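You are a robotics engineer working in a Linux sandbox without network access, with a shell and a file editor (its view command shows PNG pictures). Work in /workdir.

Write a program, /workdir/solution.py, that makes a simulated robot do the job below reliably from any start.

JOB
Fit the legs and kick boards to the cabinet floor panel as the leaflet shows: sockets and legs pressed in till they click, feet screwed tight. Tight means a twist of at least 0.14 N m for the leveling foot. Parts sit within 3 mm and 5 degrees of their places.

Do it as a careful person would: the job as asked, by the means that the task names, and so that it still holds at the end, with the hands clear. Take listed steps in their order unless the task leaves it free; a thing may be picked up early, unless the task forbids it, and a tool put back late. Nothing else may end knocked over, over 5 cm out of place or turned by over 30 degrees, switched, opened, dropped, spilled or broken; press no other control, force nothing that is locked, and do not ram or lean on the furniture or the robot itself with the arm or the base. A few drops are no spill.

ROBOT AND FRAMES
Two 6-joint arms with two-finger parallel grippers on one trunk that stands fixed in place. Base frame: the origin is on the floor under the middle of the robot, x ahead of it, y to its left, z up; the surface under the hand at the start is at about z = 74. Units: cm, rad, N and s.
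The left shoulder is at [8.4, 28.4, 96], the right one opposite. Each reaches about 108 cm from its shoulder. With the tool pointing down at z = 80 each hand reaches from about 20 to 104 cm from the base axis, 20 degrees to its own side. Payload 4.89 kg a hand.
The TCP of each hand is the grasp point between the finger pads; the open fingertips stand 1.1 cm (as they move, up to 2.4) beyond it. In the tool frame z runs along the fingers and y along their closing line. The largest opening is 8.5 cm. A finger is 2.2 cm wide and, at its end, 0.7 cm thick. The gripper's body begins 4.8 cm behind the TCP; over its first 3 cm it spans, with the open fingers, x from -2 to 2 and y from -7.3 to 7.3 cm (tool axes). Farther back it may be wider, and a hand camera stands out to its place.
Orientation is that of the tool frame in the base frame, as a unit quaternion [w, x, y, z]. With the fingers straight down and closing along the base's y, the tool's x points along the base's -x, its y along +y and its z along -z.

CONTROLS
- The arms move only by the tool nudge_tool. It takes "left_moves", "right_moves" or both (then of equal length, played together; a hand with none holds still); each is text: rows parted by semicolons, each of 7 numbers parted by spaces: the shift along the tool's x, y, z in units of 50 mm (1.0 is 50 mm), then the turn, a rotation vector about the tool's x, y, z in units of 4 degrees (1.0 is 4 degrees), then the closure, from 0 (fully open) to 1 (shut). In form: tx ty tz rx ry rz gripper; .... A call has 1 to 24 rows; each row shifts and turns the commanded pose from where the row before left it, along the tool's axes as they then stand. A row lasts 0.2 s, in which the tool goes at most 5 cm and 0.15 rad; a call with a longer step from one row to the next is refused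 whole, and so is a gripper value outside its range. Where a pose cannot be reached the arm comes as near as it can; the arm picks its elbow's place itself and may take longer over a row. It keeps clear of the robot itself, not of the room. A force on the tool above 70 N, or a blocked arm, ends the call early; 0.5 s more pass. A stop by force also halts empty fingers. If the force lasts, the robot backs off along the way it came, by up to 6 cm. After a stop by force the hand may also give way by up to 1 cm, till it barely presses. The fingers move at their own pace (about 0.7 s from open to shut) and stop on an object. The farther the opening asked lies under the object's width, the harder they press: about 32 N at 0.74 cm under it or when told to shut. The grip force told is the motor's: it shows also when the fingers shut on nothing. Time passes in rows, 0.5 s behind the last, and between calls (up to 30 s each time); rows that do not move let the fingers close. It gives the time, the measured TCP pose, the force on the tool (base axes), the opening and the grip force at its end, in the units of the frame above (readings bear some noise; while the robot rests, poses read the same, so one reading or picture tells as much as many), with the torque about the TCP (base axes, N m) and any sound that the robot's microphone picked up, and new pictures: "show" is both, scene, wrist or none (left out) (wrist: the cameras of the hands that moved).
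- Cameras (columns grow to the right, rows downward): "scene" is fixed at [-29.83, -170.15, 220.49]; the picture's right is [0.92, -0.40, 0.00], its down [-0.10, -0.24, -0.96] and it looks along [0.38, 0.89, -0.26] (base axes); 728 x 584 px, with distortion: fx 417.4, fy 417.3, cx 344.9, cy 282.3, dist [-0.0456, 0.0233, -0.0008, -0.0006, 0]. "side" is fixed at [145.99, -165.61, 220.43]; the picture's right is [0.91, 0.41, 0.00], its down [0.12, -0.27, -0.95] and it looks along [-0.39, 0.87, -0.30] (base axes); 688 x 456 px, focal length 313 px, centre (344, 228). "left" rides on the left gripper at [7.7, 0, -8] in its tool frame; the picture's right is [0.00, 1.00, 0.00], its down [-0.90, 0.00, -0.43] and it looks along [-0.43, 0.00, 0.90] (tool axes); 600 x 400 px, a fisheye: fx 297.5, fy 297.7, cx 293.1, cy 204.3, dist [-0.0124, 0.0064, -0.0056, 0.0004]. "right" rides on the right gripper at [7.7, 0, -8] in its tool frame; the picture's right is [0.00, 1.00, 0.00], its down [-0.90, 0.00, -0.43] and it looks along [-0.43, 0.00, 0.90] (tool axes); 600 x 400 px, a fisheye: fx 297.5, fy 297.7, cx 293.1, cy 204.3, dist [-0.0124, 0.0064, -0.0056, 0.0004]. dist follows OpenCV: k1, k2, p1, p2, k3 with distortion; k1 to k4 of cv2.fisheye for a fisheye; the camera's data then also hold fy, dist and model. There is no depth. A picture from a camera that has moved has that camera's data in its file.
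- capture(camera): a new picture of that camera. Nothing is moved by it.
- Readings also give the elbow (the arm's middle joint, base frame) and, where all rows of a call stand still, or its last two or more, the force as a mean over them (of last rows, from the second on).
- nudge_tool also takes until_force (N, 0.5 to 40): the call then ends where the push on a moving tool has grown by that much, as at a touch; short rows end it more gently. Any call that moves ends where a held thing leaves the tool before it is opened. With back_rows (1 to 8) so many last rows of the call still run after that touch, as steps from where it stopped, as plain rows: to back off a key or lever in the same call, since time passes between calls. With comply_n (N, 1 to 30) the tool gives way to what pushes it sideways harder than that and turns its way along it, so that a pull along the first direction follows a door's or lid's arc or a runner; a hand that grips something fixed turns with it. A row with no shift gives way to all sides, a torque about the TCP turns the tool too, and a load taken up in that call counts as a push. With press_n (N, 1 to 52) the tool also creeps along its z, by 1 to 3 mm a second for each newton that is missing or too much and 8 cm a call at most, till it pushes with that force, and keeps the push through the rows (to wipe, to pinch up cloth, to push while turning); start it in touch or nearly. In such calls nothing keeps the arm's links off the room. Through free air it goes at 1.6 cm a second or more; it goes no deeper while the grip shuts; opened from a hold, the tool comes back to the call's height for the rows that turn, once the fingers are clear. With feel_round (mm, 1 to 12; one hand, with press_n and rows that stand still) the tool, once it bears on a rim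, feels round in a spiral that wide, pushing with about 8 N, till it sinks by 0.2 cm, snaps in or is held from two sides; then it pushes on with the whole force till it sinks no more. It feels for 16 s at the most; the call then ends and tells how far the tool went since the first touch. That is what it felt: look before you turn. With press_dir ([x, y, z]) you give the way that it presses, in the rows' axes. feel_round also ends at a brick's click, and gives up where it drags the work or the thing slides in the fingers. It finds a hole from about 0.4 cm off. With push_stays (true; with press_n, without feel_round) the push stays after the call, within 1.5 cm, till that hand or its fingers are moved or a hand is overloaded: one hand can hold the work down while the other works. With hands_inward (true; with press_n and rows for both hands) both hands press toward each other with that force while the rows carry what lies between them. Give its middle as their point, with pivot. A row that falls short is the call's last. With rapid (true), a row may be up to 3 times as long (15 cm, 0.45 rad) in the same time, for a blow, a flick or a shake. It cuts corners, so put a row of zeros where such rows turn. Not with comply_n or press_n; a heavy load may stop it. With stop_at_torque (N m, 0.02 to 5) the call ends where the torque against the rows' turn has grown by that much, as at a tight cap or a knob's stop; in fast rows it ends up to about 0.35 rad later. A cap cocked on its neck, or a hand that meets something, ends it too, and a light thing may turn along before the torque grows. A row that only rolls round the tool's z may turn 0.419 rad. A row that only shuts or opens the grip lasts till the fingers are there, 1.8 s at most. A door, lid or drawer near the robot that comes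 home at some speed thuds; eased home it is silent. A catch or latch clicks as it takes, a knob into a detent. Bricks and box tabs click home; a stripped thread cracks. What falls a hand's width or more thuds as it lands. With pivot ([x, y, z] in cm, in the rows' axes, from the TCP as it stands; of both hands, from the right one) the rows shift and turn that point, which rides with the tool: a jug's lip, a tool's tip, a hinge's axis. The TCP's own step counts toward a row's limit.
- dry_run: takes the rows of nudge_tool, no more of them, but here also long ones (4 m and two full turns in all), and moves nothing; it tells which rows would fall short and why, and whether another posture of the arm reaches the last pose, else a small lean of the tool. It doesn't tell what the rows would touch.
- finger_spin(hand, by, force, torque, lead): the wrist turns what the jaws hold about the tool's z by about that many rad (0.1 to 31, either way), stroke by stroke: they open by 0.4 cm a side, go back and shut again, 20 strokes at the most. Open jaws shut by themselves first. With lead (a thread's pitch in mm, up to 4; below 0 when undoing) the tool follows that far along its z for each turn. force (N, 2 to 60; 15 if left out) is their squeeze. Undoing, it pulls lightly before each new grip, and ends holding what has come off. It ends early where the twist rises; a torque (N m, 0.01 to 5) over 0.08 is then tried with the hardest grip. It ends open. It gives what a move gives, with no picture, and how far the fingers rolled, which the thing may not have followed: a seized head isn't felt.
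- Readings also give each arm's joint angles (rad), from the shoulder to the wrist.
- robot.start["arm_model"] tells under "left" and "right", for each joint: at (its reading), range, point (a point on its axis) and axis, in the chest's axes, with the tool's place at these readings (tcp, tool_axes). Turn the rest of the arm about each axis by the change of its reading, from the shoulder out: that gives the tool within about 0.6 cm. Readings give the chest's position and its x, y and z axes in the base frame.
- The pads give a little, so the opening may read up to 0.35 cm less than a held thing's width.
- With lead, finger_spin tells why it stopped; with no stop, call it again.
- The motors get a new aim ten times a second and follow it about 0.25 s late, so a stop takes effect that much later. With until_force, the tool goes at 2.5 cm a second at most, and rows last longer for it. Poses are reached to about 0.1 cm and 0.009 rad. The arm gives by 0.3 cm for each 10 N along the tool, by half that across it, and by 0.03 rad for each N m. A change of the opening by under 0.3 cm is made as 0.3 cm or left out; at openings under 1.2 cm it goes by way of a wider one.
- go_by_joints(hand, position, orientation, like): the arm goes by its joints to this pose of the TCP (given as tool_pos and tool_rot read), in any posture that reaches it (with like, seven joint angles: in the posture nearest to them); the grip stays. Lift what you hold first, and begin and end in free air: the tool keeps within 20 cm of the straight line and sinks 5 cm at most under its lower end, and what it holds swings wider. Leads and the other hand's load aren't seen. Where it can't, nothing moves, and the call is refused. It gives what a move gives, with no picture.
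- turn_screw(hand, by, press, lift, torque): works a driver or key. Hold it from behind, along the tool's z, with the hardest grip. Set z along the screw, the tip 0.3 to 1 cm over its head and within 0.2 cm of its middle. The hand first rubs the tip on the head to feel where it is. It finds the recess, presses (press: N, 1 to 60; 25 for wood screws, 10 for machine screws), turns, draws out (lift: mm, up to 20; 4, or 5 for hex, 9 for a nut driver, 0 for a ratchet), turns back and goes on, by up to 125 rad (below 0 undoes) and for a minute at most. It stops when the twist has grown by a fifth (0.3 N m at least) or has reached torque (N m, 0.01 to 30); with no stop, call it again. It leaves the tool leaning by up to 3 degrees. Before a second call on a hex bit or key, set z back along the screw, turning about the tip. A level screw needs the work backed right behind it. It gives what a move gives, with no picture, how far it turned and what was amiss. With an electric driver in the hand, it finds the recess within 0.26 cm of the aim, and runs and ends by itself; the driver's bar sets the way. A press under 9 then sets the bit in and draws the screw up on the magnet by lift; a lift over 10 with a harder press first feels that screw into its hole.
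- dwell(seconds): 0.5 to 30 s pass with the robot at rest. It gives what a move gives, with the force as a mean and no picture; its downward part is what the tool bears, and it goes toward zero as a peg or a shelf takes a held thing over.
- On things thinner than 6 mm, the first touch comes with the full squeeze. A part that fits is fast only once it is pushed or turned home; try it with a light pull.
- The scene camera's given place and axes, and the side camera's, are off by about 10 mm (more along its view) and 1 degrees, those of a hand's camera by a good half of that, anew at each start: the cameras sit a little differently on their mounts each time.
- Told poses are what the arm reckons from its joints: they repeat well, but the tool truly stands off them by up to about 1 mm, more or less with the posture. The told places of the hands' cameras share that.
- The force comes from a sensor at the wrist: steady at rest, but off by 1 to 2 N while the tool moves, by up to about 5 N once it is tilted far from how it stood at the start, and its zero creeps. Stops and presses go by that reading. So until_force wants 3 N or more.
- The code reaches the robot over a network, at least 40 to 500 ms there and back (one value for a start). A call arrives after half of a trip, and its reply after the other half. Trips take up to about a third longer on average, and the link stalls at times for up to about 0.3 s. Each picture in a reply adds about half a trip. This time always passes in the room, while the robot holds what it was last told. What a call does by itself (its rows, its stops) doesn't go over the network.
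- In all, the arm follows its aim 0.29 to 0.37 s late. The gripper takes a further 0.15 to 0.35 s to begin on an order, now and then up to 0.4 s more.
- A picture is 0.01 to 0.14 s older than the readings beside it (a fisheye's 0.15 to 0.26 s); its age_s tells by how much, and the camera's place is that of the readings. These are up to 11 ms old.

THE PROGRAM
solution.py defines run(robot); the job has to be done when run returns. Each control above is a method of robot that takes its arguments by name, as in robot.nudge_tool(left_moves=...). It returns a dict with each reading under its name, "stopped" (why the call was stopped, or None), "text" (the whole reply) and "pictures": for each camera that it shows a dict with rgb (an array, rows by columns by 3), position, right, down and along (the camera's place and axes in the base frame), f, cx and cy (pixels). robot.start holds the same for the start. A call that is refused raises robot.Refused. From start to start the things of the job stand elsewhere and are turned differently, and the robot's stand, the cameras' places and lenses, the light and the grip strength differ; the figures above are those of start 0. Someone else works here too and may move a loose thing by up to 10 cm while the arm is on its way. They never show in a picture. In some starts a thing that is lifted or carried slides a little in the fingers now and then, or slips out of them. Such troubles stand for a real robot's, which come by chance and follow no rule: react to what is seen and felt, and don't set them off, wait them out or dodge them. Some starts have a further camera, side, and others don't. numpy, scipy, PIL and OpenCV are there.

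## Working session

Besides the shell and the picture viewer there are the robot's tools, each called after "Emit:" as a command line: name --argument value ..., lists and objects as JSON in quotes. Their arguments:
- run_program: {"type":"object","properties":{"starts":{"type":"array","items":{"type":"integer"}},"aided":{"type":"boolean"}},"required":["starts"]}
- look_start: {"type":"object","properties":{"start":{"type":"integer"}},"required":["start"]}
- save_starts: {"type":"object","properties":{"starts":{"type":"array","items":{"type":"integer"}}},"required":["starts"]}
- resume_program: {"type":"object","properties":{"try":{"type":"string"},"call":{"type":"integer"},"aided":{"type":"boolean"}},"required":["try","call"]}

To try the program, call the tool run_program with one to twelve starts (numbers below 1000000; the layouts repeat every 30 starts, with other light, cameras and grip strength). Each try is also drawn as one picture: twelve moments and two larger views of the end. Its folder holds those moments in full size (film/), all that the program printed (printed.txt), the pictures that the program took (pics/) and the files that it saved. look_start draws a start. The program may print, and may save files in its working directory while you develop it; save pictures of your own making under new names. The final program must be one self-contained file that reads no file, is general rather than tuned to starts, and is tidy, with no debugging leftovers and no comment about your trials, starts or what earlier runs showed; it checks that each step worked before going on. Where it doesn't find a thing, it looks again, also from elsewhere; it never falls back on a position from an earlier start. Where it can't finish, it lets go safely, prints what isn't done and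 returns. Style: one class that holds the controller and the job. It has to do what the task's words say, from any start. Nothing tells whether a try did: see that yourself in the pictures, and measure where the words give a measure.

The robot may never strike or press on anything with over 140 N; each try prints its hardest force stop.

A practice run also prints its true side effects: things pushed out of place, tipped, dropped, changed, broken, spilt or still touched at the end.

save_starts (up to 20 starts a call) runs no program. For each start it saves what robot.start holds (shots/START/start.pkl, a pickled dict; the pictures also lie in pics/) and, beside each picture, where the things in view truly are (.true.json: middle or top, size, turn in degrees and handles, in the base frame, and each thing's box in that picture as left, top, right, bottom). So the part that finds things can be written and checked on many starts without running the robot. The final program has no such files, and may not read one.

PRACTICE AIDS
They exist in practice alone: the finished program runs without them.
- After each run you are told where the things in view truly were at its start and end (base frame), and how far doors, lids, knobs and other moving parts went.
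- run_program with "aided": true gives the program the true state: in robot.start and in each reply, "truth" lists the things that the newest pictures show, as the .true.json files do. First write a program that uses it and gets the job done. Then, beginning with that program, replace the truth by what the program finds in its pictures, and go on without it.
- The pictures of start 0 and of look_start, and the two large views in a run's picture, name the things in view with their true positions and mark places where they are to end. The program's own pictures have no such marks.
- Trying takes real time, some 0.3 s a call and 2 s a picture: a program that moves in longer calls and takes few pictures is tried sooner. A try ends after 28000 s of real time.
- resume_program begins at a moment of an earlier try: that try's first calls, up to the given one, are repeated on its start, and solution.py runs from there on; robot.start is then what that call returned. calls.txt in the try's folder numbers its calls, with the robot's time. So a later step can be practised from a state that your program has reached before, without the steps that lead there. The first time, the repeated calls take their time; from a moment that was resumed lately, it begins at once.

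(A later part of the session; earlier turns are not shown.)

```bash
cd /workdir; sed -n 1,420p dev/job/g_job.py
```

```text
# ------------------------------------------------------------------------------------ job

# Zones that the hands keep out of, from the panel's middle: other furniture stands beside the table.
KEEP_OUT = [box((-17, 70), (52, 110), (TABLE, 90)), box((15, 70), (58, 110), (90, 170)),
            box((-17, 70), (80, 110), (90, 170))]
NOT_YET_SEEN = [box((-30, 70), (-80, 80), (TABLE, 88)), box((20, 70), (-35, 35), (TABLE, 115))]
TABLE_TOP = box((52, 150), (-90, 90), (TABLE - 9, TABLE))
PARKED = {hand: frame((50, 45 * side, 108)) @ DOWN for hand, side in SIDE.items()}
OTHER_HAND = {"left": "right", "right": "left"}

# Where to look, from the panel's middle (ahead, to the hand's side), and from where (yaw, slant).
PANEL_VIEWS = ((0, 4, 75, 28), (0, 0, 0, 8), (0, 12, -85, 33))
SUPPLY_VIEWS = ((-15, 22, -35, 8), (12, 24, 0, 13), (0, 42, 0, 13), (3, 42, 80, 28), (-15, 34, 50, 12))
SUPPLIES = {"right": (RACK, (SIDE_BOARD, FRONT_BOARD), (LEG, CONNECTOR)), "left": (TRAY, (SOCKET, FOOT))}

# Offsets along and across the camera's view that are tried in turn when a part lands on a rim.
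OFFSETS = [(0, 0)] * 2 + [(sign * along, sign * across) for along, across in (
    (0.1, 0), (0, 0.08), (0.1, 0.08), (0.1, -0.08), (0.2, 0), (0, 0.17), (0.2, 0.1), (0.2, -0.1), (0.3, 0))
    for sign in (-1, 1)]
# The foot's thread in cm a turn; the twists in N m that count as tight, and as the end of the thread.
PITCH, TIGHT, HARD_STOP = 0.4, 0.23, 0.45
MOST_TROUBLES, MOST_TRIES = 25, 7


def make_steps():
    """The leaflet's steps. Each place has its pose on the panel, the height above it at which the
    part begins to enter, the force to try that with, and the height at which the hand lets go."""
    def spot(shape, pose, entry, probe, release=0.0):
        return Record(shape=shape, pose=pose, entry=entry, probe=probe, release=release,
                      part=None, done=False, tries=0)

    return [[spot(SOCKET, shift(x, y, 1.6), 1.2, 12) for x, y, _ in HOLES],
            [spot(LEG, shift(x, y, 5.6), 2.0, 5) for x, y, _ in HOLES],
            [spot(FRONT_BOARD, shift(-12.3, 1.335, 5.0) @ turn(Z, -90.0), 5.97, 3)],
            [spot(SIDE_BOARD, shift(1.36, -13.3, 5.0), 4.06, 3)],
            [spot(CONNECTOR, shift(-12.3, -13.3, 5.0), 8.16, 4, 4.0)],
            [spot(FOOT, shift(x, y, 9.9), 1.82, 5) for x, y, _ in HOLES]]


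def supplier(shape):
    """The hand on whose side parts of this shape are laid out."""
    return "left" if shape is SOCKET or shape is FOOT else "right"


class Assembler:
    """Drives one hand at a time, with the other parked. A step that fails raises RuntimeError."""

    def __init__(self, robot):
        self.robot, self.readings, self.sounds = robot, robot.start, ""
        self.hand, self.held, self.opening = "left", None, 8.5
        self.aim = self.tool()
        self.cameras = {hand: Record(correction=np.eye(4), wood=np.array([220.0, 193, 137])) for hand in SIDE}
        self.room, self.surveyed = shift(82, -8, 0), False
        self.fixed, self.loose, self.snags = {}, [], []
        self.steps = make_steps()
        self.spots = sum(self.steps, [])

    # What is known of the room

    @property
    def panel(self):
        return self.fixed["panel"]

    def fixtures(self):
        return [thing for thing in self.fixed.values() if thing.shape is not LEAFLET]

    def fitted(self, but=None):
        return [Record(shape=spot.shape, pose=self.panel.pose @ spot.part)
                for spot in self.spots if spot.part is not None and spot is not but]

    def solids(self, but=None):
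        """The solids of all known things but one, for telling what hides what."""
        things = [*self.fixed.values(), *self.loose, *self.fitted(but)]
        return [solid for solid in solids_of([thing for thing in things if thing is not but])
                if solid.half.min() > 0.02]

    def scene(self, hand, but=None):
        """What a hand has to keep clear of: the ground, all other things, and grips that failed."""
        side = -SIDE[hand]
        things = [box((30, 58), sorted((37 * side, 66 * side)), (104, 150))]
        things += posed(KEEP_OUT + ([] if self.surveyed else NOT_YET_SEEN), self.room)
        solids = self.solids(but)
        flat = [solid.half[:2].min() > 10 and solid.pose[2, 2] > 0.9 for solid in solids]
        return Record(ground=[TABLE_TOP] + [solid for solid, low in zip(solids, flat) if low],
                      things=things + [solid for solid, low in zip(solids, flat) if not low], snags=self.snags)

    def missing(self, shape):
        """How many parts of a shape are still needed and not known."""
        return (sum(spot.shape is shape and spot.part is None for spot in self.spots)
                - sum(thing.shape is shape for thing in self.loose))

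    def forget(self, thing):
        self.loose = [other for other in self.loose if other is not thing]

    # Moving the hand

    def reading(self, name):
        return np.array(self.readings[f"{self.hand}_{name}"])

    def tool(self):
        return frame(self.reading("tool_pos"), Rotation.from_quat(np.roll(self.reading("tool_rot"), -1)).as_matrix())

    def bulk(self, but=None):
        """The opening, the scene and the load with which the hand moves now."""
        gap = self.held.width if self.held else self.opening
        return gap, self.scene(self.hand, but), load_balls(self.held) if self.held else NO_LOAD

    def listen(self):
        """Notes the last call's sounds. After a pop, the top part of each stack counts as loose."""
        heard = "".join(line for line in self.readings["text"].splitlines() if line.startswith("heard"))
        self.sounds += heard
        if "pop" in heard:
            for stack in zip(self.steps[-1], self.steps[1], self.steps[0]):
                next((spot for spot in stack if spot.part is not None), stack[0]).done = False

    def follow(self, poses, settle=2, **stops):
        """Leads the commanded pose through poses, one a row. Tells whether nothing stopped it."""
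        poses = [self.aim, *poses, *[poses[-1]] * settle]
        closure = 1 if self.held else np.clip(1 - self.opening / 8.5, 0, 1)
        steps = [difference(np.eye(4), inverse(before) @ after) for before, after in zip(poses, poses[1:])]
        rows = [" ".join(f"{number:.5f}" for number in (*step[:3] / 5, *np.degrees(step[3:]) / 4, closure))
                for step in steps]
        stopped = None
        while rows and not stopped:
            self.readings = self.robot.nudge_tool(**{f"{self.hand}_moves": ";".join(rows[:24])}, **stops)
            rows, stopped = rows[24:], self.readings["stopped"]
            self.listen()
        self.aim = self.tool() if stopped else poses[-1]
        if self.held and self.reading("finger_gap") < self.held.width - 0.7:
            name, self.held = self.held.shape.name, None
            raise RuntimeError(f"the {name} is not in the fingers")
        return not stopped

    def glide(self, pose, step=2.0, **stops):
        """A straight move that begins without load on the tool."""
        self.aim = self.tool()
        return self.follow(between(self.aim, pose, step), **stops)

    def feel(self, pose, step=0.5, force=5.0):
        """A straight move that ends at a touch. Tells how far short of the pose it ended."""
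        self.glide(pose, step, until_force=force)
        return apart(self.tool(), pose)[0]

    def sink(self, depth, force, step=0.1):
        """Lowers the tool by about depth, or till it bears down with the force."""
        return self.glide(pressing(raised(self.tool(), -depth), force), step, until_force=force)

    def set_opening(self, opening):
        self.held, self.opening = None, min(opening, 8.5)
        self.follow([self.aim], 0)

    def travel(self, pose, opening=None):
        """Goes to a pose by a clear route, feeling its way down among the parts."""
        self.aim = self.tool()
        gap, scene, load = self.bulk()
        opening = self.opening if opening is None or self.held else opening
        stretches = plan_route(self.hand, self.aim, pose, gap if self.held else max(gap, opening), scene, load)
        if stretches is None:
            raise RuntimeError("there is no clear route")
        up, across, down = stretches
        high = (down[:, 2, 3] > 88) | (len(down) == 1)
        arrived = len(up) == 1 and apart(self.aim, up[0])[0] < 0.1 or self.follow(up, 0)
        self.opening = opening
        arrived = arrived and self.follow([*across, across[-1], *down[high]])
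        if arrived and not high.all():
            arrived = self.feel(pose) < 0.5
        if not arrived or apart(self.tool(), pose)[0] > 1:
            raise RuntimeError("the hand was stopped on its way")

    def park(self):
        if apart(self.tool(), PARKED[self.hand])[0] > 1:
            self.travel(PARKED[self.hand])

    def use(self, hand):
        if hand != self.hand:
            self.park()
            self.hand = hand
            self.aim, self.opening = self.tool(), float(self.reading("finger_gap"))

    # Looking

    def view(self, picture, tool, gap):
        camera = self.cameras[self.hand]
        return make_view(picture, tool, gap, camera.correction, camera.wood)

    def look(self):
        picture = self.robot.capture(camera=self.hand)["pictures"][self.hand]
        return self.view(picture, self.tool(), float(self.reading("finger_gap")))

    def look_at(self, target, distance, azimuth, slant, lowest=94):
        """A list with a view of the target from about that direction; empty if there is none."""
        gap, scene, load = self.bulk()
        pose = plan_view(self.hand, np.array(target), distance, azimuth, slant, lowest,
                         gap if self.held else 8.5, scene, load)
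        if pose is None:
            return []
        self.travel(pose, 8.5)
        return [self.look()]

    def look_round(self, table, twist=0):
        side, views = SIDE[self.hand], []
        for entry in table:
            ahead, aside, yaw, slant = entry
            middle = self.panel.pose if entry in PANEL_VIEWS else self.room
            target = (*middle[:2, 3] + (ahead, side * aside), TABLE + 1)
            views += self.look_at(target, 31, 180 - side * (yaw + twist), slant + abs(twist) / 4)
        return views

    def find_panel(self):
        self.use("right")
        views = []
        for target, azimuth in (((80, -8), 180), ((80, 12), 220), ((76, -28), 150), ((88, -5), 240)):
            views += self.look_at((*target, TABLE), 42, azimuth, 18)
            found = search(PANEL, views, ((62, -35), (102, 25)))
            if found and found[0].score > 0.45:
                self.fixed["panel"], self.room = found[0], shift(*found[0].pose[:2, 3], 0)
                return
        raise RuntimeError("the floor panel is not found")

    def calibrate_camera(self):
        """Finds how the hand's camera sits on its mount; gives the views that this took."""
        camera, views = self.cameras[self.hand], []
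        for twist in (0, 30, -30):
            views += self.look_round(PANEL_VIEWS, twist)
            fit = calibrate(views, self.panel.pose) or (twist and calibrate(views[-3:], self.panel.pose))
            if fit:
                camera.correction, self.panel.pose = fit
                camera.wood = wood_colour([self.view(*view.shot) for view in views], self.panel.pose)
                return [self.view(*view.shot) for view in views]
        raise RuntimeError(f"the {self.hand} camera does not find the panel's holes")

    def supply_area(self, hand, wide=False):
        """The low and high corner of the hand's side of the table; if wide, with the panel's place."""
        corners = self.room[:2, 3] + np.array([(-32, -22 if wide else 8), (32, 62 + 6 * wide)]) * (1, SIDE[hand])
        return corners.min(0), corners.max(0)

    def find_fixed(self, shape, views, area):
        found = search(shape, views, area)
        if found and found[0].score > 0.2:
            self.fixed[shape.name] = found[0]
        if shape.name not in self.fixed:
            raise RuntimeError(f"the {shape.name} is not found")

    def find_parts(self, shapes, views, area):
        """Adds to the loose parts those of these shapes that are missing and show in the views."""
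        counts = {shape.name: self.missing(shape) for shape in shapes}
        found, known = [], self.loose + self.fitted()
        for shape in shapes:
            if counts[shape.name]:
                others = self.solids() + solids_of(distinct(found, counts, 0.52, known))
                found += search(shape, views, area, self.fixtures(), others, counts[shape.name])
        for thing in distinct(found, counts, 0.3, known):
            thing.inspected = False
            if thing.shape is LEG:
                thing.pose = bore_up(thing.pose, views, self.solids())
            self.loose.append(thing)

    def inspect(self, thing):
        """Looks closely at a loose part from two sides, or four; forgets it if it is not there."""
        shape, others, views = thing.shape, self.solids(thing), []
        lying = 25 < lean(thing.pose[:3, 2]) < 155 and shape.size < 6
        azimuths = heading(thing.pose[:3, 2]) + np.array([0, 180]) if lying else np.array([120, 240])
        for twist in (0, 70):
            middle = thing.pose[:3, 3]
            for azimuth in azimuths + twist:
                views += self.look_at(middle, 14 + shape.size, azimuth, 38, 88)
            found = search(shape, views, (middle[:2] - 3.5, middle[:2] + 3.5), self.fixtures(), others)
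            kept = settle(shape, thing.pose, views, self.fixtures(), others)
            best = max([Record(pose=kept, score=agreement(shape, kept, views, others)), *found],
                       key=lambda fit: fit.score)
            if best.score > 0.45 or outline_fit(shape, best.pose, views, others) > 0.65:
                thing.pose = bore_up(best.pose, views, others) if shape is LEG else best.pose
                thing.score, thing.inspected = best.score, True
                return
        self.forget(thing)

    def survey(self, views, twist, wide=False):
        """Finds anew the holder on the hand's side and the parts that belong there."""
        holder, *groups = SUPPLIES[self.hand]
        views = views + self.look_round(SUPPLY_VIEWS, twist)
        area, middle = self.supply_area(self.hand), self.room[:2, 3]
        self.find_fixed(holder, views, (area[0] + 11 - 8 * wide, area[1] - 11 + 8 * wide))
        if "leaflet" not in self.fixed:
            self.find_fixed(LEAFLET, views, (middle + (18, -25), middle + (45, 25)))
            self.fixed["leaflet"].pose = slid_sideways(self.fixed["leaflet"], views)
        self.loose = [thing for thing in self.loose if supplier(thing.shape) != self.hand]
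        for group in groups:
            self.find_parts(group, views, self.supply_area(self.hand, wide))

    def confirm_parts(self):
        for thing in list(self.loose):
            if thing.score < 0.5 and not thing.inspected:
                self.use("left" if thing.pose[1, 3] > self.panel.pose[1, 3] else "right")
                self.inspect(thing)

    def find_missing(self, twist):
        """Looks from more directions, at last also across the table, while parts are missing."""
        self.confirm_parts()
        for more, across in ((50, False), (-50, False), (0, True)):
            for side, (_, *groups) in SUPPLIES.items():
                if any(self.missing(shape) for shape in sum(groups, ())):
                    self.use(OTHER_HAND[side] if across else side)
                    views = self.look_round(PANEL_VIEWS + SUPPLY_VIEWS, twist + more)
                    for group in groups:
                        self.find_parts(group, views, self.supply_area(self.hand, wide=True))
                    self.confirm_parts()

    def find_things(self, twist):
        self.find_panel()
        for hand in ("right", "left"):
            self.use(hand)
            self.survey(self.calibrate_camera(), twist)
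        self.surveyed = True
        self.find_missing(twist)

    def look_again(self, shape, twist):
        """Surveys the panel and a shape's side of the table, where things are not as they were."""
        self.use(supplier(shape))
        views = self.look_round(PANEL_VIEWS, twist)
        self.sight_panel(views, wide=True)
        self.survey(views, twist, wide=True)
        self.find_missing(twist)

    def assembly(self):
        """The panel with what is fitted to it, as one shape."""
        parts = [(PANEL, np.eye(4))] + [(spot.shape, spot.part) for spot in self.spots if spot.done]
        whole = Record(**vars(PANEL))
        whole.solids = [solid for shape, pose in parts for solid in posed(shape.solids, pose)]
        order = np.random.default_rng(0).permutation(sum(len(shape.points) for shape, _ in parts))
        whole.points = np.concatenate([place(pose, shape.points) for shape, pose in parts])[order]
        whole.along, whole.normal = (np.concatenate([getattr(shape, name) @ pose[:3, :3].T for shape, pose in parts])[order]
                                     for name in ("along", "normal"))
        return whole

    def held_solids(self):
        return posed(self.held.shape.solids, self.tool() @ self.held.pose) if self.held else []

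    def sight_panel(self, views, wide=False):
        """Brings the panel's pose up to date; tells whether it was seen."""
        whole, others = self.assembly(), solids_of(self.loose) + self.held_solids()
        starts = [self.panel.pose]
        if wide:
            middle = self.panel.pose[:2, 3]
            starts += [thing.pose for thing in search(PANEL, views, (middle - 12, middle + 12))[:2]
                       if apart(thing.pose, self.panel.pose)[1] < 60]
        poses = [hunt(whole, start, views, [0.3, 0.3, 0.1, 0.15, 0.15, 1.2], others) for start in starts]
        score, pose = max(((outline_fit(whole, pose, views, others), pose) for pose in poses), key=lambda fit: fit[0])
        if score > 0.45:
            self.panel.pose = pose
        return score > 0.45

    def relocate_panel(self):
        """Looks for the panel from several sides, in case it was moved."""
        if not any(self.sight_panel(self.look_round(PANEL_VIEWS, twist), wide=True) for twist in (0, 35, -35)):
            raise RuntimeError("the floor panel is not found again")

    def sight_held(self, view):
        """Measures how the part lies in the fingers; tells whether that is about as it was thought."""
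        held, tool = self.held, self.tool()
        pads = shift(0, 0, fingertip(held.width) - 0.8)

        def fit(swing, slide, tilt, doubt):
            start = tool @ pads @ turn(Y, swing) @ inverse(pads) @ held.pose
            pose = hunt(held.shape, start, [view], [slide, 0.08, slide, 1.0, tilt, 0.6], axes=tool[:3, :3])
            return Record(pose=pose, swing=swing, score=outline_fit(held.shape, pose, [view]) - doubt)

        fits = [fit(0.0, 0.3, 4, 0), fit(0.0, 0.8, 12, 0.03)]
        if max(fits[0].score, fits[1].score) < 0.42:
            fits += [fit(swing, 0.8, 12, 0.1) for swing in np.arange(30.0, 360, 30)]
        best = max(fits, key=lambda fit: fit.score)
        if best.score > 0.35:
            held.pose = inverse(tool) @ best.pose
        return best.score > 0.35 and not best.swing

    def sight_part(self, spot, views):
        """Measures how a part stands at its place; tells whether it is there."""
        shape, others = spot.shape, self.solids(spot)
        goal = self.panel.pose @ spot.pose
        poses = [refine(shape, raised(goal, height), views, [0.15, 0.15, 0.4, 1.5, 1.5, 1], others)
                 for height in np.arange(0, spot.entry, 0.6)]
        score, pose = max(((agreement(shape, pose, views, others), pose) for pose in poses), key=lambda fit: fit[0])
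        spot.part = inverse(self.panel.pose) @ pose if score > 0.4 else None
        return score > 0.4

    # Taking and leaving parts

    def best_plan(self, things, target, limit=25.0):
        best = None
        for margin in (2.0, 1.0):
            for hand, thing in product((self.hand, OTHER_HAND[self.hand]), things):
                extra = (hand != self.hand) * 0.6 + (2 - margin)
                now = self.tool() if hand == self.hand else PARKED[hand]
                plan = plan_transfer(hand, now, thing, target, self.scene(hand, thing), margin, limit - extra)
                if plan:
                    best, limit = plan, plan.cost + extra
            if limit < 5:
                break
        return best

    def choose(self, spot):
        """The best way to bring a loose part to the spot, or else to a better position for that."""
        shape, goal = spot.shape, raised(self.panel.pose @ spot.pose, spot.release)
        things = sorted((thing for thing in self.loose if thing.shape is shape), key=lambda thing: lean(thing.pose[:3, 2]))
        direct = self.best_plan(things, Record(poses=goal[None], costs=np.zeros(1), final=True,
                                               rise=spot.entry - spot.release + 2.5))
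        if direct and direct.cost < 9:
            return direct
        poses = resting_places(shape, self.fixtures(), self.scene(self.hand))
        if not len(poses):
            return direct
        onward = np.min([(least_costs(hand, shape, poses) + least_costs(hand, shape, goal[None])
                          + shape.grips.unhandy).min(1) for hand in SIDE], 0)
        target = Record(poses=poses, costs=np.minimum(onward, 12) + 4, final=False, rise=LIFT)
        return self.best_plan(things, target, direct.cost if direct else 35.0) or direct

    def take(self, plan):
        """Grips a part after a last look. Tells whether it did; if not, the plan is out of date."""
        thing, shape = plan.thing, plan.thing.shape
```

```bash
cd /workdir; sed -n 420,800p dev/job/g_job.py
```

```text
        thing, shape = plan.thing, plan.thing.shape
        self.use(plan.hand)
        self.travel(plan.pick @ shift(0, 0, -STAND_OFF), plan.opening)
        views, others = [self.look()], self.solids(thing)
        pose = hunt(shape, thing.pose, views, [0.4, 0.4, 0.08, 1.5, 1.5, 4], others)
        if outline_fit(shape, pose, views, others) < 0.42:
            raise RuntimeError(f"the {shape.name} is not where it was")
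        if shape is LEG and not thing.inspected:
            pose = bore_up(pose, views, others)
        grip, (distance, degrees) = inverse(thing.pose) @ plan.pick, apart(thing.pose, pose)
        thing.pose = pose
        if distance > 0.6 or degrees > 8:
            return False
        tool = pose @ grip
        self.snags.append(tool)
        self.glide(tool @ shift(0, 0, 1 - STAND_OFF))
        if self.feel(tool) > 0.3:
            raise RuntimeError(f"the fingers met something beside the {shape.name}")
        self.forget(thing)
        self.held = Record(shape=shape, pose=inverse(self.tool()) @ pose, width=plan.width, opening=plan.opening,
                           origin=pose, entered=False)
        self.follow([self.aim], 1)
        if self.reading("finger_gap") > plan.width + 0.5:
            self.set_opening(plan.opening)
            raise RuntimeError(f"the {shape.name} is gripped askew")
        self.snags.pop()
        return True

    def let_go(self):
        self.aim = self.tool()
        self.set_opening(self.held.opening if self.held else self.opening)
        self.glide(self.tool() @ shift(0, 0, -STAND_OFF), 1.0)

    def put_down(self, goal):
        """Sets the held part down in a resting pose."""
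        held = self.held
        self.travel(raised(goal, 3) @ inverse(held.pose))
        self.sight_held(self.look())
        self.glide(raised(goal, 1.5) @ inverse(held.pose))
        self.feel(raised(goal, -0.3) @ inverse(held.pose), 0.15, 3.0)
        self.loose.append(Record(shape=held.shape, pose=goal, score=1.0, inspected=lean(goal[:3, 2]) < 5))
        self.let_go()

    def put_aside(self):
        """Sets the held part down at the handiest free place, or else where it came from."""
        held = self.held
        self.glide(raised(self.tool(), 2))
        self.relocate_panel()
        goals = resting_places(held.shape, self.fixtures(), self.scene(self.hand))
        goals = (goals[:, None] @ held.shape.twins).reshape(-1, 4, 4)
        tools = goals @ inverse(held.pose)
        costs = (handling_costs(self.hand, tools, held.width, held.opening, LIFT, self.scene(self.hand))
                 + roll_costs(self.hand, self.tool()[None], tools)[0])
        self.put_down(goals[costs.argmin()] if np.isfinite(costs).any() else held.origin)

    def fetch(self, spot):
        """Ends with a part for the spot in the hand; gives the pose in which it is to go there."""
        for _ in range(12):
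            if not any(thing.shape is spot.shape for thing in self.loose):
                raise RuntimeError(f"no {spot.shape.name} is found")
            plan = self.choose(spot)
            if plan is None:
                raise RuntimeError(f"no {spot.shape.name} can be gripped where it lies")
            if not plan.thing.inspected and (lean(plan.thing.pose[:3, 2]) > 40 or spot.shape is CONNECTOR):
                self.use(plan.hand)
                self.inspect(plan.thing)
            elif self.take(plan):
                self.glide(raised(self.tool(), LIFT), 0.6)
                if plan.final:
                    return raised(plan.goal, -spot.release)
                self.put_down(plan.goal)
        raise RuntimeError(f"the {spot.shape.name} cannot be taken")

    # Fitting parts

    def hover(self, spot, goal):
        """Holds the part beside its place, where the camera shows both; gives that view."""
        tool = goal @ inverse(self.held.pose)
        away = -goal[:3, 1] if spot.shape.size > 6 else -unit(tool[:3, 0] * (1, 1, 0))
        poses = np.array([moved(tool, aside * away + (spot.entry + height) * Z)
                          for aside in (4.5, 3, -4.5, 0) for height in (2.5, 4.5)])
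        free = (leeway(self.hand, poses, *self.bulk()) > [1, 1, 0.03]).all(-1)
        self.travel(poses[free.argmax() if free.any() else -2])
        return self.look()

    def aim_by_sight(self, spot, goal):
        """Measures the held part and the panel; gives the pose that the part has to reach."""
        on_panel = inverse(self.panel.pose) @ goal
        view = self.hover(spot, goal)
        if not self.sight_held(view):
            raise RuntimeError(f"the {spot.shape.name} lies badly in the fingers")
        if not self.sight_panel([view]):
            self.relocate_panel()
            view = self.hover(spot, self.panel.pose @ on_panel)
            self.sight_held(view)
            self.sight_panel([view])
        goal = self.panel.pose @ on_panel
        if spot.shape is CONNECTOR:
            goal = moved(goal, self.boards_offset(view, goal))
        return nearest_twin(spot.shape, goal, self.tool() @ self.held.pose)

    def boards_offset(self, view, corner):
        """How far the boards' ends, which have some play, lie from the corner given."""
        offset = np.zeros(3)
        for spot in self.spots:
            if spot.shape.size > 6:
                pose = refine(spot.shape, self.panel.pose @ spot.pose, [view], [0.1, 0.1, 0.02, 0.3, 0.05, 0.4],
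                              self.solids(spot) + self.held_solids(), (3, 2, 1.5, 1.2))
                offset -= pose[:3, 1] * place(inverse(pose), corner[None, :3, 3] + 4 * Z)[0, 1]
        return offset

    def height_above(self, goal):
        return (self.tool() @ self.held.pose - goal)[2, 3]

    def line_up(self, goal):
        """Brings the held part's lower end to where it is in goal; tells whether it was there already.

        The part's tilt is left alone: turning the wrist to and fro would stir up its backlash.
        """
        shape, pose = self.held.shape, self.tool() @ self.held.pose
        wanted = goal[:3, 3] + Z * (shape.points[:, 2].min() if shape.size < 6 else 0)
        tip = place(pose @ inverse(goal), wanted[None])[0]
        yaw = 0.0 if shape.round else np.degrees(difference(pose, goal)[5])
        if np.linalg.norm((wanted - tip) * (1, 1, 0.3)) < 0.035 and abs(yaw) < 0.12:
            return True
        self.glide(frame(wanted) @ turn(Z, yaw) @ frame(-tip) @ self.tool(), 1.0)
        return False

    def enter(self, spot, goal):
        """Tries gently to lower the held part past the rim of its place; tells whether it went."""
        if self.height_above(goal) > spot.entry + 1.8:
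            self.glide(raised(goal, spot.entry + 1.8) @ inverse(self.held.pose))
            self.line_up(raised(goal, spot.entry + 1.0))
        for _ in range(3):
            if self.line_up(raised(goal, spot.entry + 0.4)):
                break
        for _ in range(2):
            self.sink(self.height_above(goal) - spot.entry + 0.55, spot.probe, 0.08)
            if self.height_above(goal) < spot.entry - 0.35:
                return True
        self.glide(raised(self.tool(), spot.entry + 1.0 - self.height_above(goal)))
        return False

    def insert(self, spot, goal):
        """Leads the held part into its place till it touches; gives the pose of its seat."""
        self.sounds = ""
        for number, (along, across) in enumerate(OFFSETS):
            if number == 6:
                on_panel = inverse(self.panel.pose) @ goal
                self.relocate_panel()
                goal = self.panel.pose @ on_panel
            if number < 2 or number % 4 == 2:
                goal = self.aim_by_sight(spot, goal)
            ahead = unit((self.tool() @ (self.held.pose[:, 3] - [*CAMERA, 1]))[:3] * (1, 1, 0))
            seat = moved(goal, along * ahead + across * np.cross(Z, ahead))
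            if self.enter(spot, seat):
                spot.part, self.held.entered = spot.pose, True
                return seat
        raise RuntimeError(f"the {spot.shape.name} does not enter its place")

    def press(self, forces, floor):
        """Bears down ever harder till there is a click, or the tool has sunk to the floor's height."""
        for force in forces:
            if "snap" in self.sounds or self.tool()[2, 3] < floor:
                break
            self.sink(self.tool()[2, 3] - floor, force)
        return "snap" in self.sounds

    def push_home(self, spot):
        """Pushes a part that stands in its place down with the fingertips; tells whether it is home."""
        shape = spot.shape
        gap = 3.0 if shape is SOCKET else 0.0
        middle = shape.rings[:, 0].mean() if shape.size > 6 else 0
        top = self.panel.pose @ spot.pose @ shift(middle, 0, shape.points[:, 2].max())
        tilts = np.arange(-40.0, 41, 10)[:, None]
        tools = (top @ LEG.twins @ turn(Y, tilts) @ DOWN
                 @ shift(np.sign(tilts) * (0.1 if gap else 1.0), 0, -fingertip(gap))).reshape(-1, 4, 4)
        height = spot.part[2, 3] - spot.pose[2, 3] + 2
        costs = handling_costs(self.hand, raised(tools, 0.4), gap, gap, height, self.scene(self.hand, spot))
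        if not np.isfinite(costs).any():
            raise RuntimeError(f"the fingertips do not reach the {shape.name}")
        tool = tools[(costs + roll_costs(self.hand, self.tool()[None], tools)[0]).argmin()]
        self.travel(raised(tool, height + 1))
        self.set_opening(gap)
        self.sounds = ""
        self.feel(raised(tool, -0.4), 0.3, 8.0)
        clicked = self.press((25, 35, 45) if shape.round else (14,), tool[2, 3] - 0.4)
        above = (self.tool() - tool)[2, 3]
        self.glide(raised(self.tool(), 5))
        return clicked or -0.2 < above < 0.3

    def arc(self, spot, axis, step):
        """Poses so many degrees apart on a clockwise turn about an axis, as far as the arm can go."""
        angles = np.arange(1, 330 // abs(step)) * step
        poses = axis @ turn(Z, -angles) @ inverse(axis) @ self.aim
        if self.held:
            poses = raised(poses, -PITCH * angles / 360)
        free = (leeway(self.hand, poses, *self.bulk(spot)[:2]) > [0.1, 0.1, 0.04]).all(-1)
        return poses[:np.argmin([*free, False])]

    def twist(self, axis):
        """The torque with which the hand turns the foot about its axis, with the sensor's zero in it."""
        lever = (self.tool() - axis)[:3, 3] / 100
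        return self.reading("wrist_torque")[2] + np.cross(lever, self.reading("contact_force"))[2]

    def tighten(self, spot, axis, zero):
        """Turns the foot on in small steps; tells whether it came up hard against the leg."""
        for pose in self.arc(spot, axis, 2.0)[:16]:
            self.follow([pose])
            if self.twist(axis) - zero > HARD_STOP:
                return True
        return False

    def stroke(self, spot, axis, near_the_end):
        """Turns the foot till it stops or the arm can go no farther. Tells how far it sank."""
        step, torque = (4.0, 0.12) if near_the_end else (7.5, 0.3)
        start, zero, poses = self.tool(), self.twist(axis), self.arc(spot, axis, step)
        most = PITCH * len(poses) * step / 360
        while len(poses) and not self.follow(raised(poses, -0.12), stop_at_torque=torque):
            poses = [] if self.tighten(spot, axis, zero) else self.arc(spot, axis, step)
        return min((start - self.tool())[2, 3], most)

    def screw_in(self, spot, seat):
        """Turns the held foot in, stroke by stroke; tells whether it ends right down and tight."""
        held, height, self.aim = self.held, self.height_above(seat), self.tool()
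        axis, seated = frame((self.aim @ held.pose)[:3, 3]), self.aim[2, 3] - height
        for _ in range(40):
            height -= self.stroke(spot, axis, height < 0.6)
            loaded = self.twist(axis)
            self.set_opening(held.width + 1.2)
            tight = loaded - self.twist(axis) > TIGHT
            self.follow([raised(self.aim, seated + height - self.aim[2, 3])], 0)
            back = self.arc(spot, axis, -7.5)
            if tight or not len(back):
                break
            self.follow(back)
            self.held = held
            self.follow([self.aim], 1)
        self.let_go()
        return tight and height < 0.35

    def secure(self, spot, seat):
        """Brings a part that has entered its place right home; tells whether that was felt or heard."""
        shape = spot.shape
        if shape is FOOT:
            self.sink(0.6, 4)
            return self.screw_in(spot, seat)
        if shape.round:
            home = self.press((28, 36, 44), self.tool()[2, 3] - self.height_above(seat) - 0.3)
        else:
            for step in (0.25, 0.1, 0.1):
                if self.height_above(seat) > spot.release + 0.05:
                    self.sink(self.height_above(seat) - spot.release - (step > 0.2) * 0.6, 5, step)
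            home = self.height_above(seat) < 0.2
        self.let_go()
        return home

    def mend(self, spot):
        """Looks at a part whose state is not known, and pushes or screws it home if it is there."""
        viewpoint = (self.panel.pose @ spot.pose)[:3, 3] + 2 * Z, 17 + spot.shape.size, 180, 35, 90
        views = self.look_at(*viewpoint)
        self.sight_panel(views)
        if not self.sight_part(spot, views):
            raise RuntimeError(f"the {spot.shape.name} is not at its place")
        seat = self.panel.pose @ spot.pose
        if spot.shape is FOOT:
            foot = Record(shape=FOOT, pose=self.panel.pose @ spot.part, inspected=True)
            part, spot.part = spot.part, None
            plan = self.best_plan([foot], Record(poses=seat[None], costs=np.zeros(1), final=True, rise=2))
            taken = plan and self.take(plan)
            spot.part = part
            return taken and self.screw_in(spot, seat)
        return self.push_home(spot) and self.sight_part(spot, self.look_at(*viewpoint))

    def fit(self, spot):
        spot.tries += 1
        home = False
        if spot.part is None:
            if spot.tries > 1:
                self.look_again(spot.shape, (0, 35, -35)[(spot.tries + 1) % 3])
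            home = self.secure(spot, self.insert(spot, self.fetch(spot)))
        if not (home or self.mend(spot)):
            raise RuntimeError(f"the {spot.shape.name} is not home")
        spot.part, spot.done = spot.pose, True

    # The whole job

    def next_spot(self):
        """The open place of the earliest unfinished step that lies farthest from its hand's arm."""
        def distance(spot):
            return np.linalg.norm((self.panel.pose @ spot.pose)[:3, 3] - PAN_AXIS * (1, SIDE[supplier(spot.shape)], 1))

        for step in self.steps:
            if not all(spot.done for spot in step):
                return max((spot for spot in step if not spot.done), key=distance)
        return None

    def free_the_hand(self):
        """After trouble: leaves what is held in a safe place and draws the hand back."""
        if self.held and not self.held.entered:
            self.put_aside()
        elif self.held or self.tool()[2, 3] < 88:
            self.let_go()

    def work(self, troubles):
        if troubles:
            self.free_the_hand()
        if not self.surveyed:
            self.find_things((0, 35, -35)[troubles % 3])
        while spot := self.next_spot():
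            self.fit(spot)
        self.park()

    def do_job(self):
        for troubles in range(MOST_TROUBLES):
            try:
                return self.work(troubles)
            except (RuntimeError, self.robot.Refused) as trouble:
                print(f"Trouble: {trouble}.")
            if any(spot.tries >= MOST_TRIES and not spot.done for spot in self.spots):
                break
        for tidy_up in (self.free_the_hand, self.park):
            with suppress(RuntimeError, self.robot.Refused):
                tidy_up()
        print("Not done:", ", ".join(spot.shape.name for spot in self.spots if not spot.done) or "parking the hand")


def run(robot):
    Assembler(robot).do_job()
```

```bash
cd /workdir; cat dev/job/e_search.py dev/job/d_vision.py
```

```text
# --------------------------------------------------------------------------------- search

def view_weight(view, shape, centres, others):
    """How much a view counts for things at these places: less from afar, little if covered."""
    eye = view.camera[:3, 3]
    distance = np.linalg.norm(centres - eye, axis=-1)
    weight = np.clip(1.6 - distance / (35 + shape.size), 0, 1)
    if shape.size < 6:
        weight = weight * (distance < 50) * ~hidden(others, centres + Z * 0.5, eye, shrink=0.1)
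    return weight, distance


def colour_fit(shape, poses, views, weights, spots=None):
    """How well each pose's colours agree with the views, from 0 to 1."""
    fit = 1
    for ranges, points in shape.paints[:spots]:
        points, total, count = place(poses, points[:spots]), 0, 0.15
        for view, (weight, _) in zip(views, weights):
            index = pixel_index(view, project(view, points))
            tone = view.tone[index]
            excess = np.min([(((tone - np.clip(tone, *limits)) / np.float32([0.3, 0.04, 0.1])) ** 2).sum(-1)
                             for limits in np.float32(ranges)], 0)
            usable = view.usable.flat[index]
            total = total + weight * (usable * np.exp(-excess)).mean(-1)
            count = count + weight * usable.mean(-1)
        fit = fit * total / count
    return fit


def edge_fit(shape, poses, views, weights, count, slack):
    """The share of each pose's outline that lies within about slack (cm) of an edge."""
    total, seen = np.zeros(len(poses)), np.full(len(poses), 0.3)
    for view, (weight, distance) in zip(views, weights):
        for chunk in np.array_split(np.flatnonzero(weight), 1 + len(poses) * count // 60000):
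            some = poses[chunk]
            eyes = ((view.camera[:3, 3] - some[:, :3, 3])[:, None] @ some[:, :3, :3])[:, 0]
            samples = shape.sights[(np.rint(5 * unit(eyes)).astype(int) + 5) @ (121, 11, 1), :count]
            miss, usable = edge_distance(view, place(some, shape.points[samples]),
                                         shape.along[samples] @ some[:, :3, :3].swapaxes(1, 2))
            tolerance = np.maximum(1.5, slack * view.focal[0] / distance[chunk])[:, None]
            total[chunk] += weight[chunk] * (usable / (1 + (miss / tolerance) ** 2) ** 2).mean(1)
            seen[chunk] += weight[chunk] * usable.mean(1)
    return total / seen


def outline_fit(shape, pose, views, others=()):
    """The share of a pose's visible outline that lies on edges in the views."""
    total, seen = 0, 0.1
    for view in views:
        points, along, share = outline(view, shape, pose, others)
        if len(points) > 5:
            share *= view_weight(view, shape, pose[None, :3, 3], others)[0][0]
            total += share * (1 / (1 + (edge_distance(view, points, along)[0] / 2) ** 2) ** 2).mean()
            seen += share
    return total / seen


def agreement(shape, pose, views, others=()):
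    """How well a pose agrees with the views in outline and colour, from 0 to 1."""
    weights = [view_weight(view, shape, pose[None, :3, 3], others) for view in views]
    return outline_fit(shape, pose, views, others) * min(1, 0.3 + colour_fit(shape, pose[None], views, weights)[0])


def ground(fixtures, points):
    """The height of the table, or of the flat thing on it, under each point."""
    height = np.full(points.shape[:-1], TABLE)
    for thing in fixtures:
        slab = posed(thing.shape.solids[:1], thing.pose)[0]
        inside = (np.abs(local(slab, points)) < slab.half)[..., :2].all(-1)
        height[inside] = TABLE + 2 * slab.half[2]
    return height


def unspun(shape, pose):
    """A round thing's pose, turned about its own axis till its y axis is level."""
    if not shape.round:
        return pose
    return frame(pose[:3, 3]) @ turn(Z, heading(pose[:3, 2])) @ turn(Y, lean(pose[:3, 2]))


def settle(shape, pose, views, fixtures, others):
    """Fits a pose to the views; where it is nearly at rest on the ground, fits it so."""
    pose = unspun(shape, refine(shape, pose, views, [0.5, 0.5, 0.4, 6, 6, 8], others, (3, 2, 1.5, 1.5)))
    floor = ground(fixtures, pose[None, :3, 3])[0]
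    for rest in shape.rests:
        level = np.cross(pose[:3, :3] @ rest[2, :3], Z)
        rise = floor + rest[2, 3] - pose[2, 3]
        if pose[2, :3] @ rest[2, :3] > 0.95 and abs(rise) < 0.7:
            resting = refine(shape, varied(pose, np.r_[0, 0, rise, level]), views,
                             [0.5, 0.5, 0.04, 0.2, 0.2, 8], others, (2, 1.5, 1.2))
            if agreement(shape, resting, views, others) > 0.94 * agreement(shape, pose, views, others):
                return unspun(shape, resting)
    return pose


def best_spread(poses, scores, count, cell, each):
    """The best poses, with no more than so many in any cell of the table."""
    order = np.argsort(-scores)[:40 * count]
    taken, chosen = {}, []
    for index, key in zip(order, map(tuple, np.floor(poses[order, :2, 3] / cell))):
        taken[key] = taken.get(key, 0) + 1
        if taken[key] <= each and scores[index] > 0:
            chosen.append(index)
    return poses[chosen[:count]]


def search(shape, views, area, fixtures=(), others=(), wanted=1):
    """Likely poses of a shape within an area (low and high corner), best first, with scores."""
    def rate(poses, count, slack):
        weights = [view_weight(view, shape, poses[:, :3, 3], others) for view in views]
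        sunk = -clearance(others, place(poses, shape.body[:24])).min(1)
        return (edge_fit(shape, poses, views, weights, count, slack) * np.clip(1.3 + slack - sunk, 0, 1)
                * np.minimum(1, 0.3 + colour_fit(shape, poses, views, weights)))

    step = np.clip(shape.size / 5, 0.7, 1.4)
    places = np.mgrid[area[0][0]:area[1][0]:step, area[0][1]:area[1][1]:step, 0:1].reshape(3, -1).T
    places[:, 2] = ground(fixtures, places)
    pool = []
    for rest in shape.rests:
        upright = shape.round and abs(rest[2, 2]) > 0.99
        turned = turn(Z, np.linspace(0, 360, 1 if upright else int(5 * shape.size / step), False)) @ rest
        centres = places + rest[2, 3] * Z
        weights = [view_weight(view, shape, centres, others) for view in views]
        likely = ((colour_fit(shape, frame(centres, rest[:3, :3]), views, weights, 1) > 0.3)
                  & (clearance(others, centres + 0.7 * Z) > 0.3))
        poses = moved(turned[None], places[likely, None]).reshape(-1, 4, 4)
        weights = [[np.repeat(value[likely], len(turned)) for value in pair] for pair in weights]
        scores = edge_fit(shape, poses, views, weights, 14, 0.9 * step)
        if shape.size > 6:
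            scores *= colour_fit(shape, poses, views, weights)
        poses = poses[np.argsort(-scores)[:2500]]
        pool.append(best_spread(poses, rate(poses, 48, 0.7 * step), 25 + 10 * wanted, 3, 5))
    poses, random = np.concatenate(pool), np.random.default_rng(0)
    free = 1 if fixtures else 0
    for scale in (0.5, 0.35, 0.25, 0.15, 0.1):
        changes = (random.normal(size=(len(poses), 20, 6)) * scale * step
                   * [1, 1, 0.7 * free, free / shape.size, free / shape.size, 1.3 / shape.size])
        changes[:, 0] = 0
        tried = varied(poses[:, None], changes)
        scores = rate(tried.reshape(-1, 4, 4), 48, 1.2 * scale * step).reshape(-1, 20)
        poses = best_spread(tried[np.arange(len(poses)), scores.argmax(1)], scores.max(1),
                            max(6 + 5 * wanted, int(0.6 * len(poses))), 3, 8)
    found = []
    for pose in best_spread(poses, rate(poses, 64, 0.1), 3 + 4 * wanted, 3, 3):
        pose = settle(shape, pose, views, fixtures, others)
        found.append(Record(shape=shape, pose=pose, score=agreement(shape, pose, views, others)))
    return sorted(found, key=lambda thing: -thing.score)


def slid_sideways(thing, views):
    """The best pose along a flat thing's y axis, for one whose printed lines look like its edges."""
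    poses = thing.pose @ shift(0, np.arange(-24, 24, 0.25), 0)
    weights = [view_weight(view, thing.shape, poses[:, :3, 3], ()) for view in views]
    poses = best_spread(poses, edge_fit(thing.shape, poses, views, weights, 64, 0.2), 6, 3, 1)
    return max((settle(thing.shape, pose, views, (), ()) for pose in [thing.pose, *poses]),
               key=lambda pose: outline_fit(thing.shape, pose, views))


def solids_of(things):
    return [solid for thing in things for solid in posed(thing.shape.solids, thing.pose)]


def distinct(found, counts, least, known):
    """The best finds that stand neither in each other nor in known things, up to so many of each shape."""
    kept = []
    for thing in sorted(found, key=lambda thing: -thing.score):
        room = clearance(solids_of(kept + known), place(thing.pose, thing.shape.points[:200]))
        if (thing.score > least and (room < 0.05).mean() < 0.15
                and sum(other.shape is thing.shape for other in kept) < counts[thing.shape.name]):
            kept.append(thing)
    return kept


def bore_up(pose, views, others):
    """A leg's pose, turned end for end if the views show the dark bore at its other end."""
    rim = 1.25 * turn(Z, np.arange(0, 360, 45.0))[:, :3, 0]
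    evidence = 0
    for view, end in product(views, (1, -1)):
        points = place(pose, np.r_[0.2 * rim, rim] + end * 4.25 * Z)
        eye, index = view.camera[:3, 3], pixel_index(view, project(view, points))
        facing = end * unit(eye - points[0]) @ pose[:3, 2]
        if facing > 0.3 and view.usable.flat[index].all() and hidden(others, points, eye, 0.1).sum() < 3:
            shade = np.median(view.tone[index[8:], 0]) - np.median(view.tone[index[:8], 0])
            sharpness = facing * 25 / np.linalg.norm(eye - points[0])
            evidence += end * sharpness ** 2 * np.clip((shade - 0.3) / 0.3, -1, 1)
    return pose if evidence >= 0 else unspun(LEG, pose @ DOWN)


# ------------------------------------------------------------------------------- pictures

BINS = 8
LEVEL, CANNY = 40, 22


def project(view, points):
    """Pixels of points in a fisheye view."""
    q = ((points - view.camera[:3, 3]) @ view.camera[:3, :3]).astype(np.float32)
    radius = np.sqrt(q[..., 0] ** 2 + q[..., 1] ** 2) + 1e-6
    angle = np.minimum(np.arctan2(radius, q[..., 2]), 1.5)
    square, k = angle * angle, view.lens
    scale = angle * (1 + square * (k[0] + square * (k[1] + square * (k[2] + square * k[3])))) / radius
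    return q[..., :2] * scale[..., None] * view.focal + view.centre


def pixel_index(view, pixels):
    """Flat indices of pixels; those outside land on the picture's border."""
    rows, columns = view.usable.shape
    return (np.clip(pixels[..., 1] + 0.5, 0, rows - 1).astype(np.int32) * columns
            + np.clip(pixels[..., 0] + 0.5, 0, columns - 1).astype(np.int32))


def make_view(picture, tool, gap, correction, wood):
    """A hand camera's picture with its usable area and the distances to edges, by direction."""
    axes = np.column_stack([picture[name] for name in ("right", "down", "along")])
    told = frame(picture["position"], Rotation.from_matrix(axes).as_matrix())
    view = Record(shot=(picture, tool, gap), told=told, camera=told @ correction,
                  lens=np.float32(picture["dist"]), focal=np.float32([picture["f"], picture["fy"]]),
                  centre=np.float32([picture["cx"], picture["cy"]]),
                  image=cv2.GaussianBlur(np.float32(picture["rgb"]), (0, 0), 0.7))
    rows, columns = view.image.shape[:2]
    usable = np.zeros((rows, columns), np.uint8)
    cv2.circle(usable, (int(picture["cx"]), int(picture["cy"])), int(1.06 * picture["f"]), 1, -1)
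    balls = hand_balls(gap)
    centres = place(tool, balls[:, :3])
    ranges = np.linalg.norm(centres - view.camera[:3, 3], axis=1)
    for pixel, radius, distance in zip(project(view, centres), balls[:, 3], ranges):
        if radius < 1.5 < distance / 3:
            cv2.circle(usable, tuple(map(int, pixel)), int((radius + 0.2) * picture["f"] / distance), 0, -1)
    usable[:3], usable[-3:], usable[:, :3], usable[:, -3:] = 0, 0, 0, 0
    view.usable = usable > 0
    tone = np.log((view.image + 4) / np.float32(wood + 4)).reshape(-1, 3)
    view.tone = np.c_[tone[:, 1], tone[:, 0] - tone[:, 1], tone[:, 2] - tone[:, 1]]
    view.level = cv2.GaussianBlur(view.image.max(2), (0, 0), 3) + LEVEL
    smooth = cv2.GaussianBlur(view.image, (0, 0), 0.8)
    dx, dy = (cv2.Sobel(smooth, -1, *order) / view.level[..., None] * 125 for order in ((1, 0), (0, 1)))
    strongest = (dx * dx + dy * dy).argmax(2)[..., None]
    dx, dy = (np.take_along_axis(d, strongest, 2)[..., 0] for d in (dx, dy))
    edges = cv2.Canny(dx.astype(np.int16), dy.astype(np.int16), CANNY, 2 * CANNY, L2gradient=True) > 0
    direction = np.arctan2(dx, -dy) / np.pi * BINS
    view.edges = np.stack([
        cv2.distanceTransform(np.uint8(~(edges & (np.abs((direction - i + BINS / 2) % BINS - BINS / 2) < 0.9))),
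                              cv2.DIST_L2, 3) for i in range(BINS)]).reshape(BINS, -1)
    return view


def edge_distance(view, points, along):
    """Pixels from each model point to the nearest edge that runs the same way; and if it shows."""
    pixels = project(view, points)
    step = project(view, points + 0.1 * along) - pixels
    direction = np.rint(np.arctan2(step[..., 1], step[..., 0]) * (BINS / np.pi)).astype(np.int32) % BINS
    index = pixel_index(view, pixels)
    return view.edges[direction, index], view.usable.flat[index]


def outline(view, shape, pose, others=()):
    """Edge samples of a posed shape that a view shows, their directions, and the share in view."""
    eye = view.camera[:3, 3]
    seen = in_sight(shape, place(inverse(pose), eye[None]))[0]
    points, along = place(pose, shape.points[seen]), shape.along[seen] @ pose[:3, :3].T
    pixels = project(view, points)
    apart_enough = thinned(pixels, max(3, 110 / np.linalg.norm(pose[:3, 3] - eye)))
    points, along, pixels = points[apart_enough], along[apart_enough], pixels[apart_enough]
    keep = view.usable.flat[pixel_index(view, pixels)] & (np.abs((unit(points - eye) * along).sum(-1)) < 0.97)
    keep[keep] = ~hidden(others, points[keep], eye, shrink=0.1)
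    return points[keep], along[keep], keep.mean() if keep.any() else 0


def match_edges(view, points, along, reach):
    """For each model point, the edge found across it within reach: pixel, normal and weight."""
    pixels = project(view, points)
    tangent = unit(project(view, points + 0.1 * along) - pixels)
    normal = tangent[:, ::-1] * np.float32([-1, 1])
    offsets = np.arange(-2 * reach - 2, 2 * reach + 2.1, 0.5, dtype=np.float32)
    lines = pixels[:, None] + offsets[:, None] * normal[:, None]
    profile = sum(cv2.remap(view.image, np.float32(lines + side * tangent[:, None]), None, cv2.INTER_LINEAR)
                  for side in (-1.2, 0, 1.2)) / 3
    slope = np.linalg.norm(profile[:, 4:] - profile[:, :-4], axis=2)
    slope /= view.level.flat[pixel_index(view, pixels)][:, None]
    before, here, after = slope[:, :-2], slope[:, 1:-1], slope[:, 2:]
    offsets = offsets[3:-3]
    merit = (here >= before) * (here > after) * np.minimum(here, 0.5) * np.exp(-0.5 * (offsets / reach) ** 2)
    best = np.arange(len(points)), merit.argmax(1)
    between_samples = 0.25 * (before - after)[best] / ((before + after - 2 * here)[best] - 1e-6)
    found = pixels + (offsets[best[1]] + np.clip(between_samples, -0.25, 0.25))[:, None] * normal
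    weight = np.clip((here[best] - 0.05) / 0.15, 0, 1) * (merit[best] > 0)
    return found, normal, weight * view.usable.flat[pixel_index(view, found)]


def refine(shape, pose, views, spread, others=(), reaches=(4, 3, 2, 1.5, 1.2, 1.2), axes=np.eye(3)):
    """Least-squares fit of a pose to the edges in views.

    spread gives how far the pose may be off along and about the three axes (cm, degrees).
    """
    start, basis = pose, np.kron(np.eye(2), axes)
    prior = basis @ np.diag(np.r_[spread[:3], np.radians(spread[3:])] ** -2.0) @ basis.T
    for reach in reaches:
        system, target = prior.copy(), prior @ difference(pose, start)
        for view in views:
            points, along, _ = outline(view, shape, pose, others)
            if len(points) < 6:
                continue
            found, normal, weight = match_edges(view, points, along, reach)
            pixels = project(view, points)
            miss = ((found - pixels) * normal).sum(1)
            slopes = np.stack([((project(view, points + 0.02 * axis) - pixels) * normal).sum(1) / 0.02
                               for axis in np.eye(3)], 1)
            jacobian = np.c_[slopes, np.cross(points - pose[:3, 3], slopes)]
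            weight = weight / (1 + (miss / (0.6 * reach)) ** 2) ** 2 * min(1, 60 / len(points))
            system += jacobian.T * weight @ jacobian
            target += jacobian.T @ (weight * miss)
        pose = varied(pose, np.linalg.solve(system, target))
    return pose


def hunt(shape, pose, views, spread, others=(), axes=np.eye(3)):
    """Like refine, but first tries many poses within the spread, in case the thing has shifted."""
    outlines = [(view, *outline(view, shape, pose, others)[:2]) for view in views]
    outlines = [(view, place(inverse(pose), points[:120]), along[:120] @ pose[:3, :3])
                for view, points, along in outlines if len(points) > 5]

    def rate(poses, slack):
        scores = np.zeros(len(poses))
        for view, points, along in outlines:
            miss, usable = edge_distance(view, place(poses, points), along @ poses[:, :3, :3].swapaxes(1, 2))
            scores += (usable / (1 + (miss / slack) ** 2)).sum(1)
        return scores

    random, poses = np.random.default_rng(0), pose[None]
    for scale, slack in ((1, 4), (0.35, 2.5), (0.12, 1.5)):
        changes = random.normal(size=(len(poses), 600 // len(poses), 6)) * scale
        changes = changes * np.r_[spread[:3], np.radians(spread[3:])] @ np.kron(np.eye(2), axes).T
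        tried = varied(poses[:, None], changes).reshape(-1, 4, 4)
        poses = tried[np.argsort(-rate(tried, slack))[:10]]
    near = refine(shape, pose, views, spread, others, axes=axes)
    far = refine(shape, poses[0], views, spread, others, (2, 1.5, 1.2, 1.2), axes)
    scores = rate(np.array([near, far]), 1.5)
    return far if scores[1] > 1.08 * scores[0] else near


def find_hole(view, point):
    """The pixel of the dark round hole near a point of the panel's top, or None."""
    cell, half = 0.04, 3.0
    across = np.arange(-half, half, cell)
    grid = point + np.stack([*np.meshgrid(across, across), np.zeros((len(across),) * 2)], -1)
    patch = cv2.remap(view.image[..., 0], np.float32(project(view, grid)), None, cv2.INTER_LINEAR)
    _, _, stats, centres = cv2.connectedComponentsWithStats(np.uint8(patch < 0.55 * np.median(patch)))
    holes = [centre for (_, _, width, height, area), centre in zip(stats[1:], centres[1:])
             if 0.8 < area * cell ** 2 < 2.5 and abs(width - height) < 8 and area > 0.7 * width * height]
    if len(holes) != 1 or np.linalg.norm(view.camera[:3, 3] - point) > 48:
        return None
    pixel = project(view, point + [*(holes[0] * cell - half), 0])
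    return pixel if view.usable.flat[pixel_index(view, pixel)] else None


def calibrate(views, panel):
    """A camera's offset on its mount and the panel's pose, from the holes; None if they are too few."""
    sightings = [(view, number, find_hole(view, point))
                 for view in views for number, point in enumerate(place(panel, HOLES))]
    sightings = [sighting for sighting in sightings if sighting[2] is not None]
    if len(sightings) < 8:
        return None

    def poses(change):
        level = frame(panel[:3, 3] + change[6:9]) @ turn(Z, heading(panel[:3, 0]) + np.degrees(change[9]))
        return varied(np.eye(4), change[:6]), level

    def misses(change):
        correction, pose = poses(change)
        holes = place(pose, HOLES)
        pixels = [project(Record(**{**vars(view), "camera": view.told @ correction}), holes[number]) - pixel
                  for view, number, pixel in sightings]
        return np.r_[np.concatenate(pixels), (pose[2, 3] - PANEL.rests[0][2, 3] - TABLE) / 0.1]

    def slopes(change):
        return np.stack([misses(change + step) - misses(change - step) for step in np.eye(10) / 2000], 1) * 1000

    fit = least_squares(misses, np.zeros(10), slopes, loss="soft_l1", f_scale=0.5)
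    return poses(fit.x) if np.percentile(np.abs(fit.fun), 85) < 0.5 else None


def wood_colour(views, panel):
    points = place(panel, PANEL.paints[0][1])
    indices = [pixel_index(view, project(view, points)) for view in views]
    return np.median(np.concatenate([view.image.reshape(-1, 3)[index[view.usable.flat[index]]]
                                     for view, index in zip(views, indices)]), 0)
```

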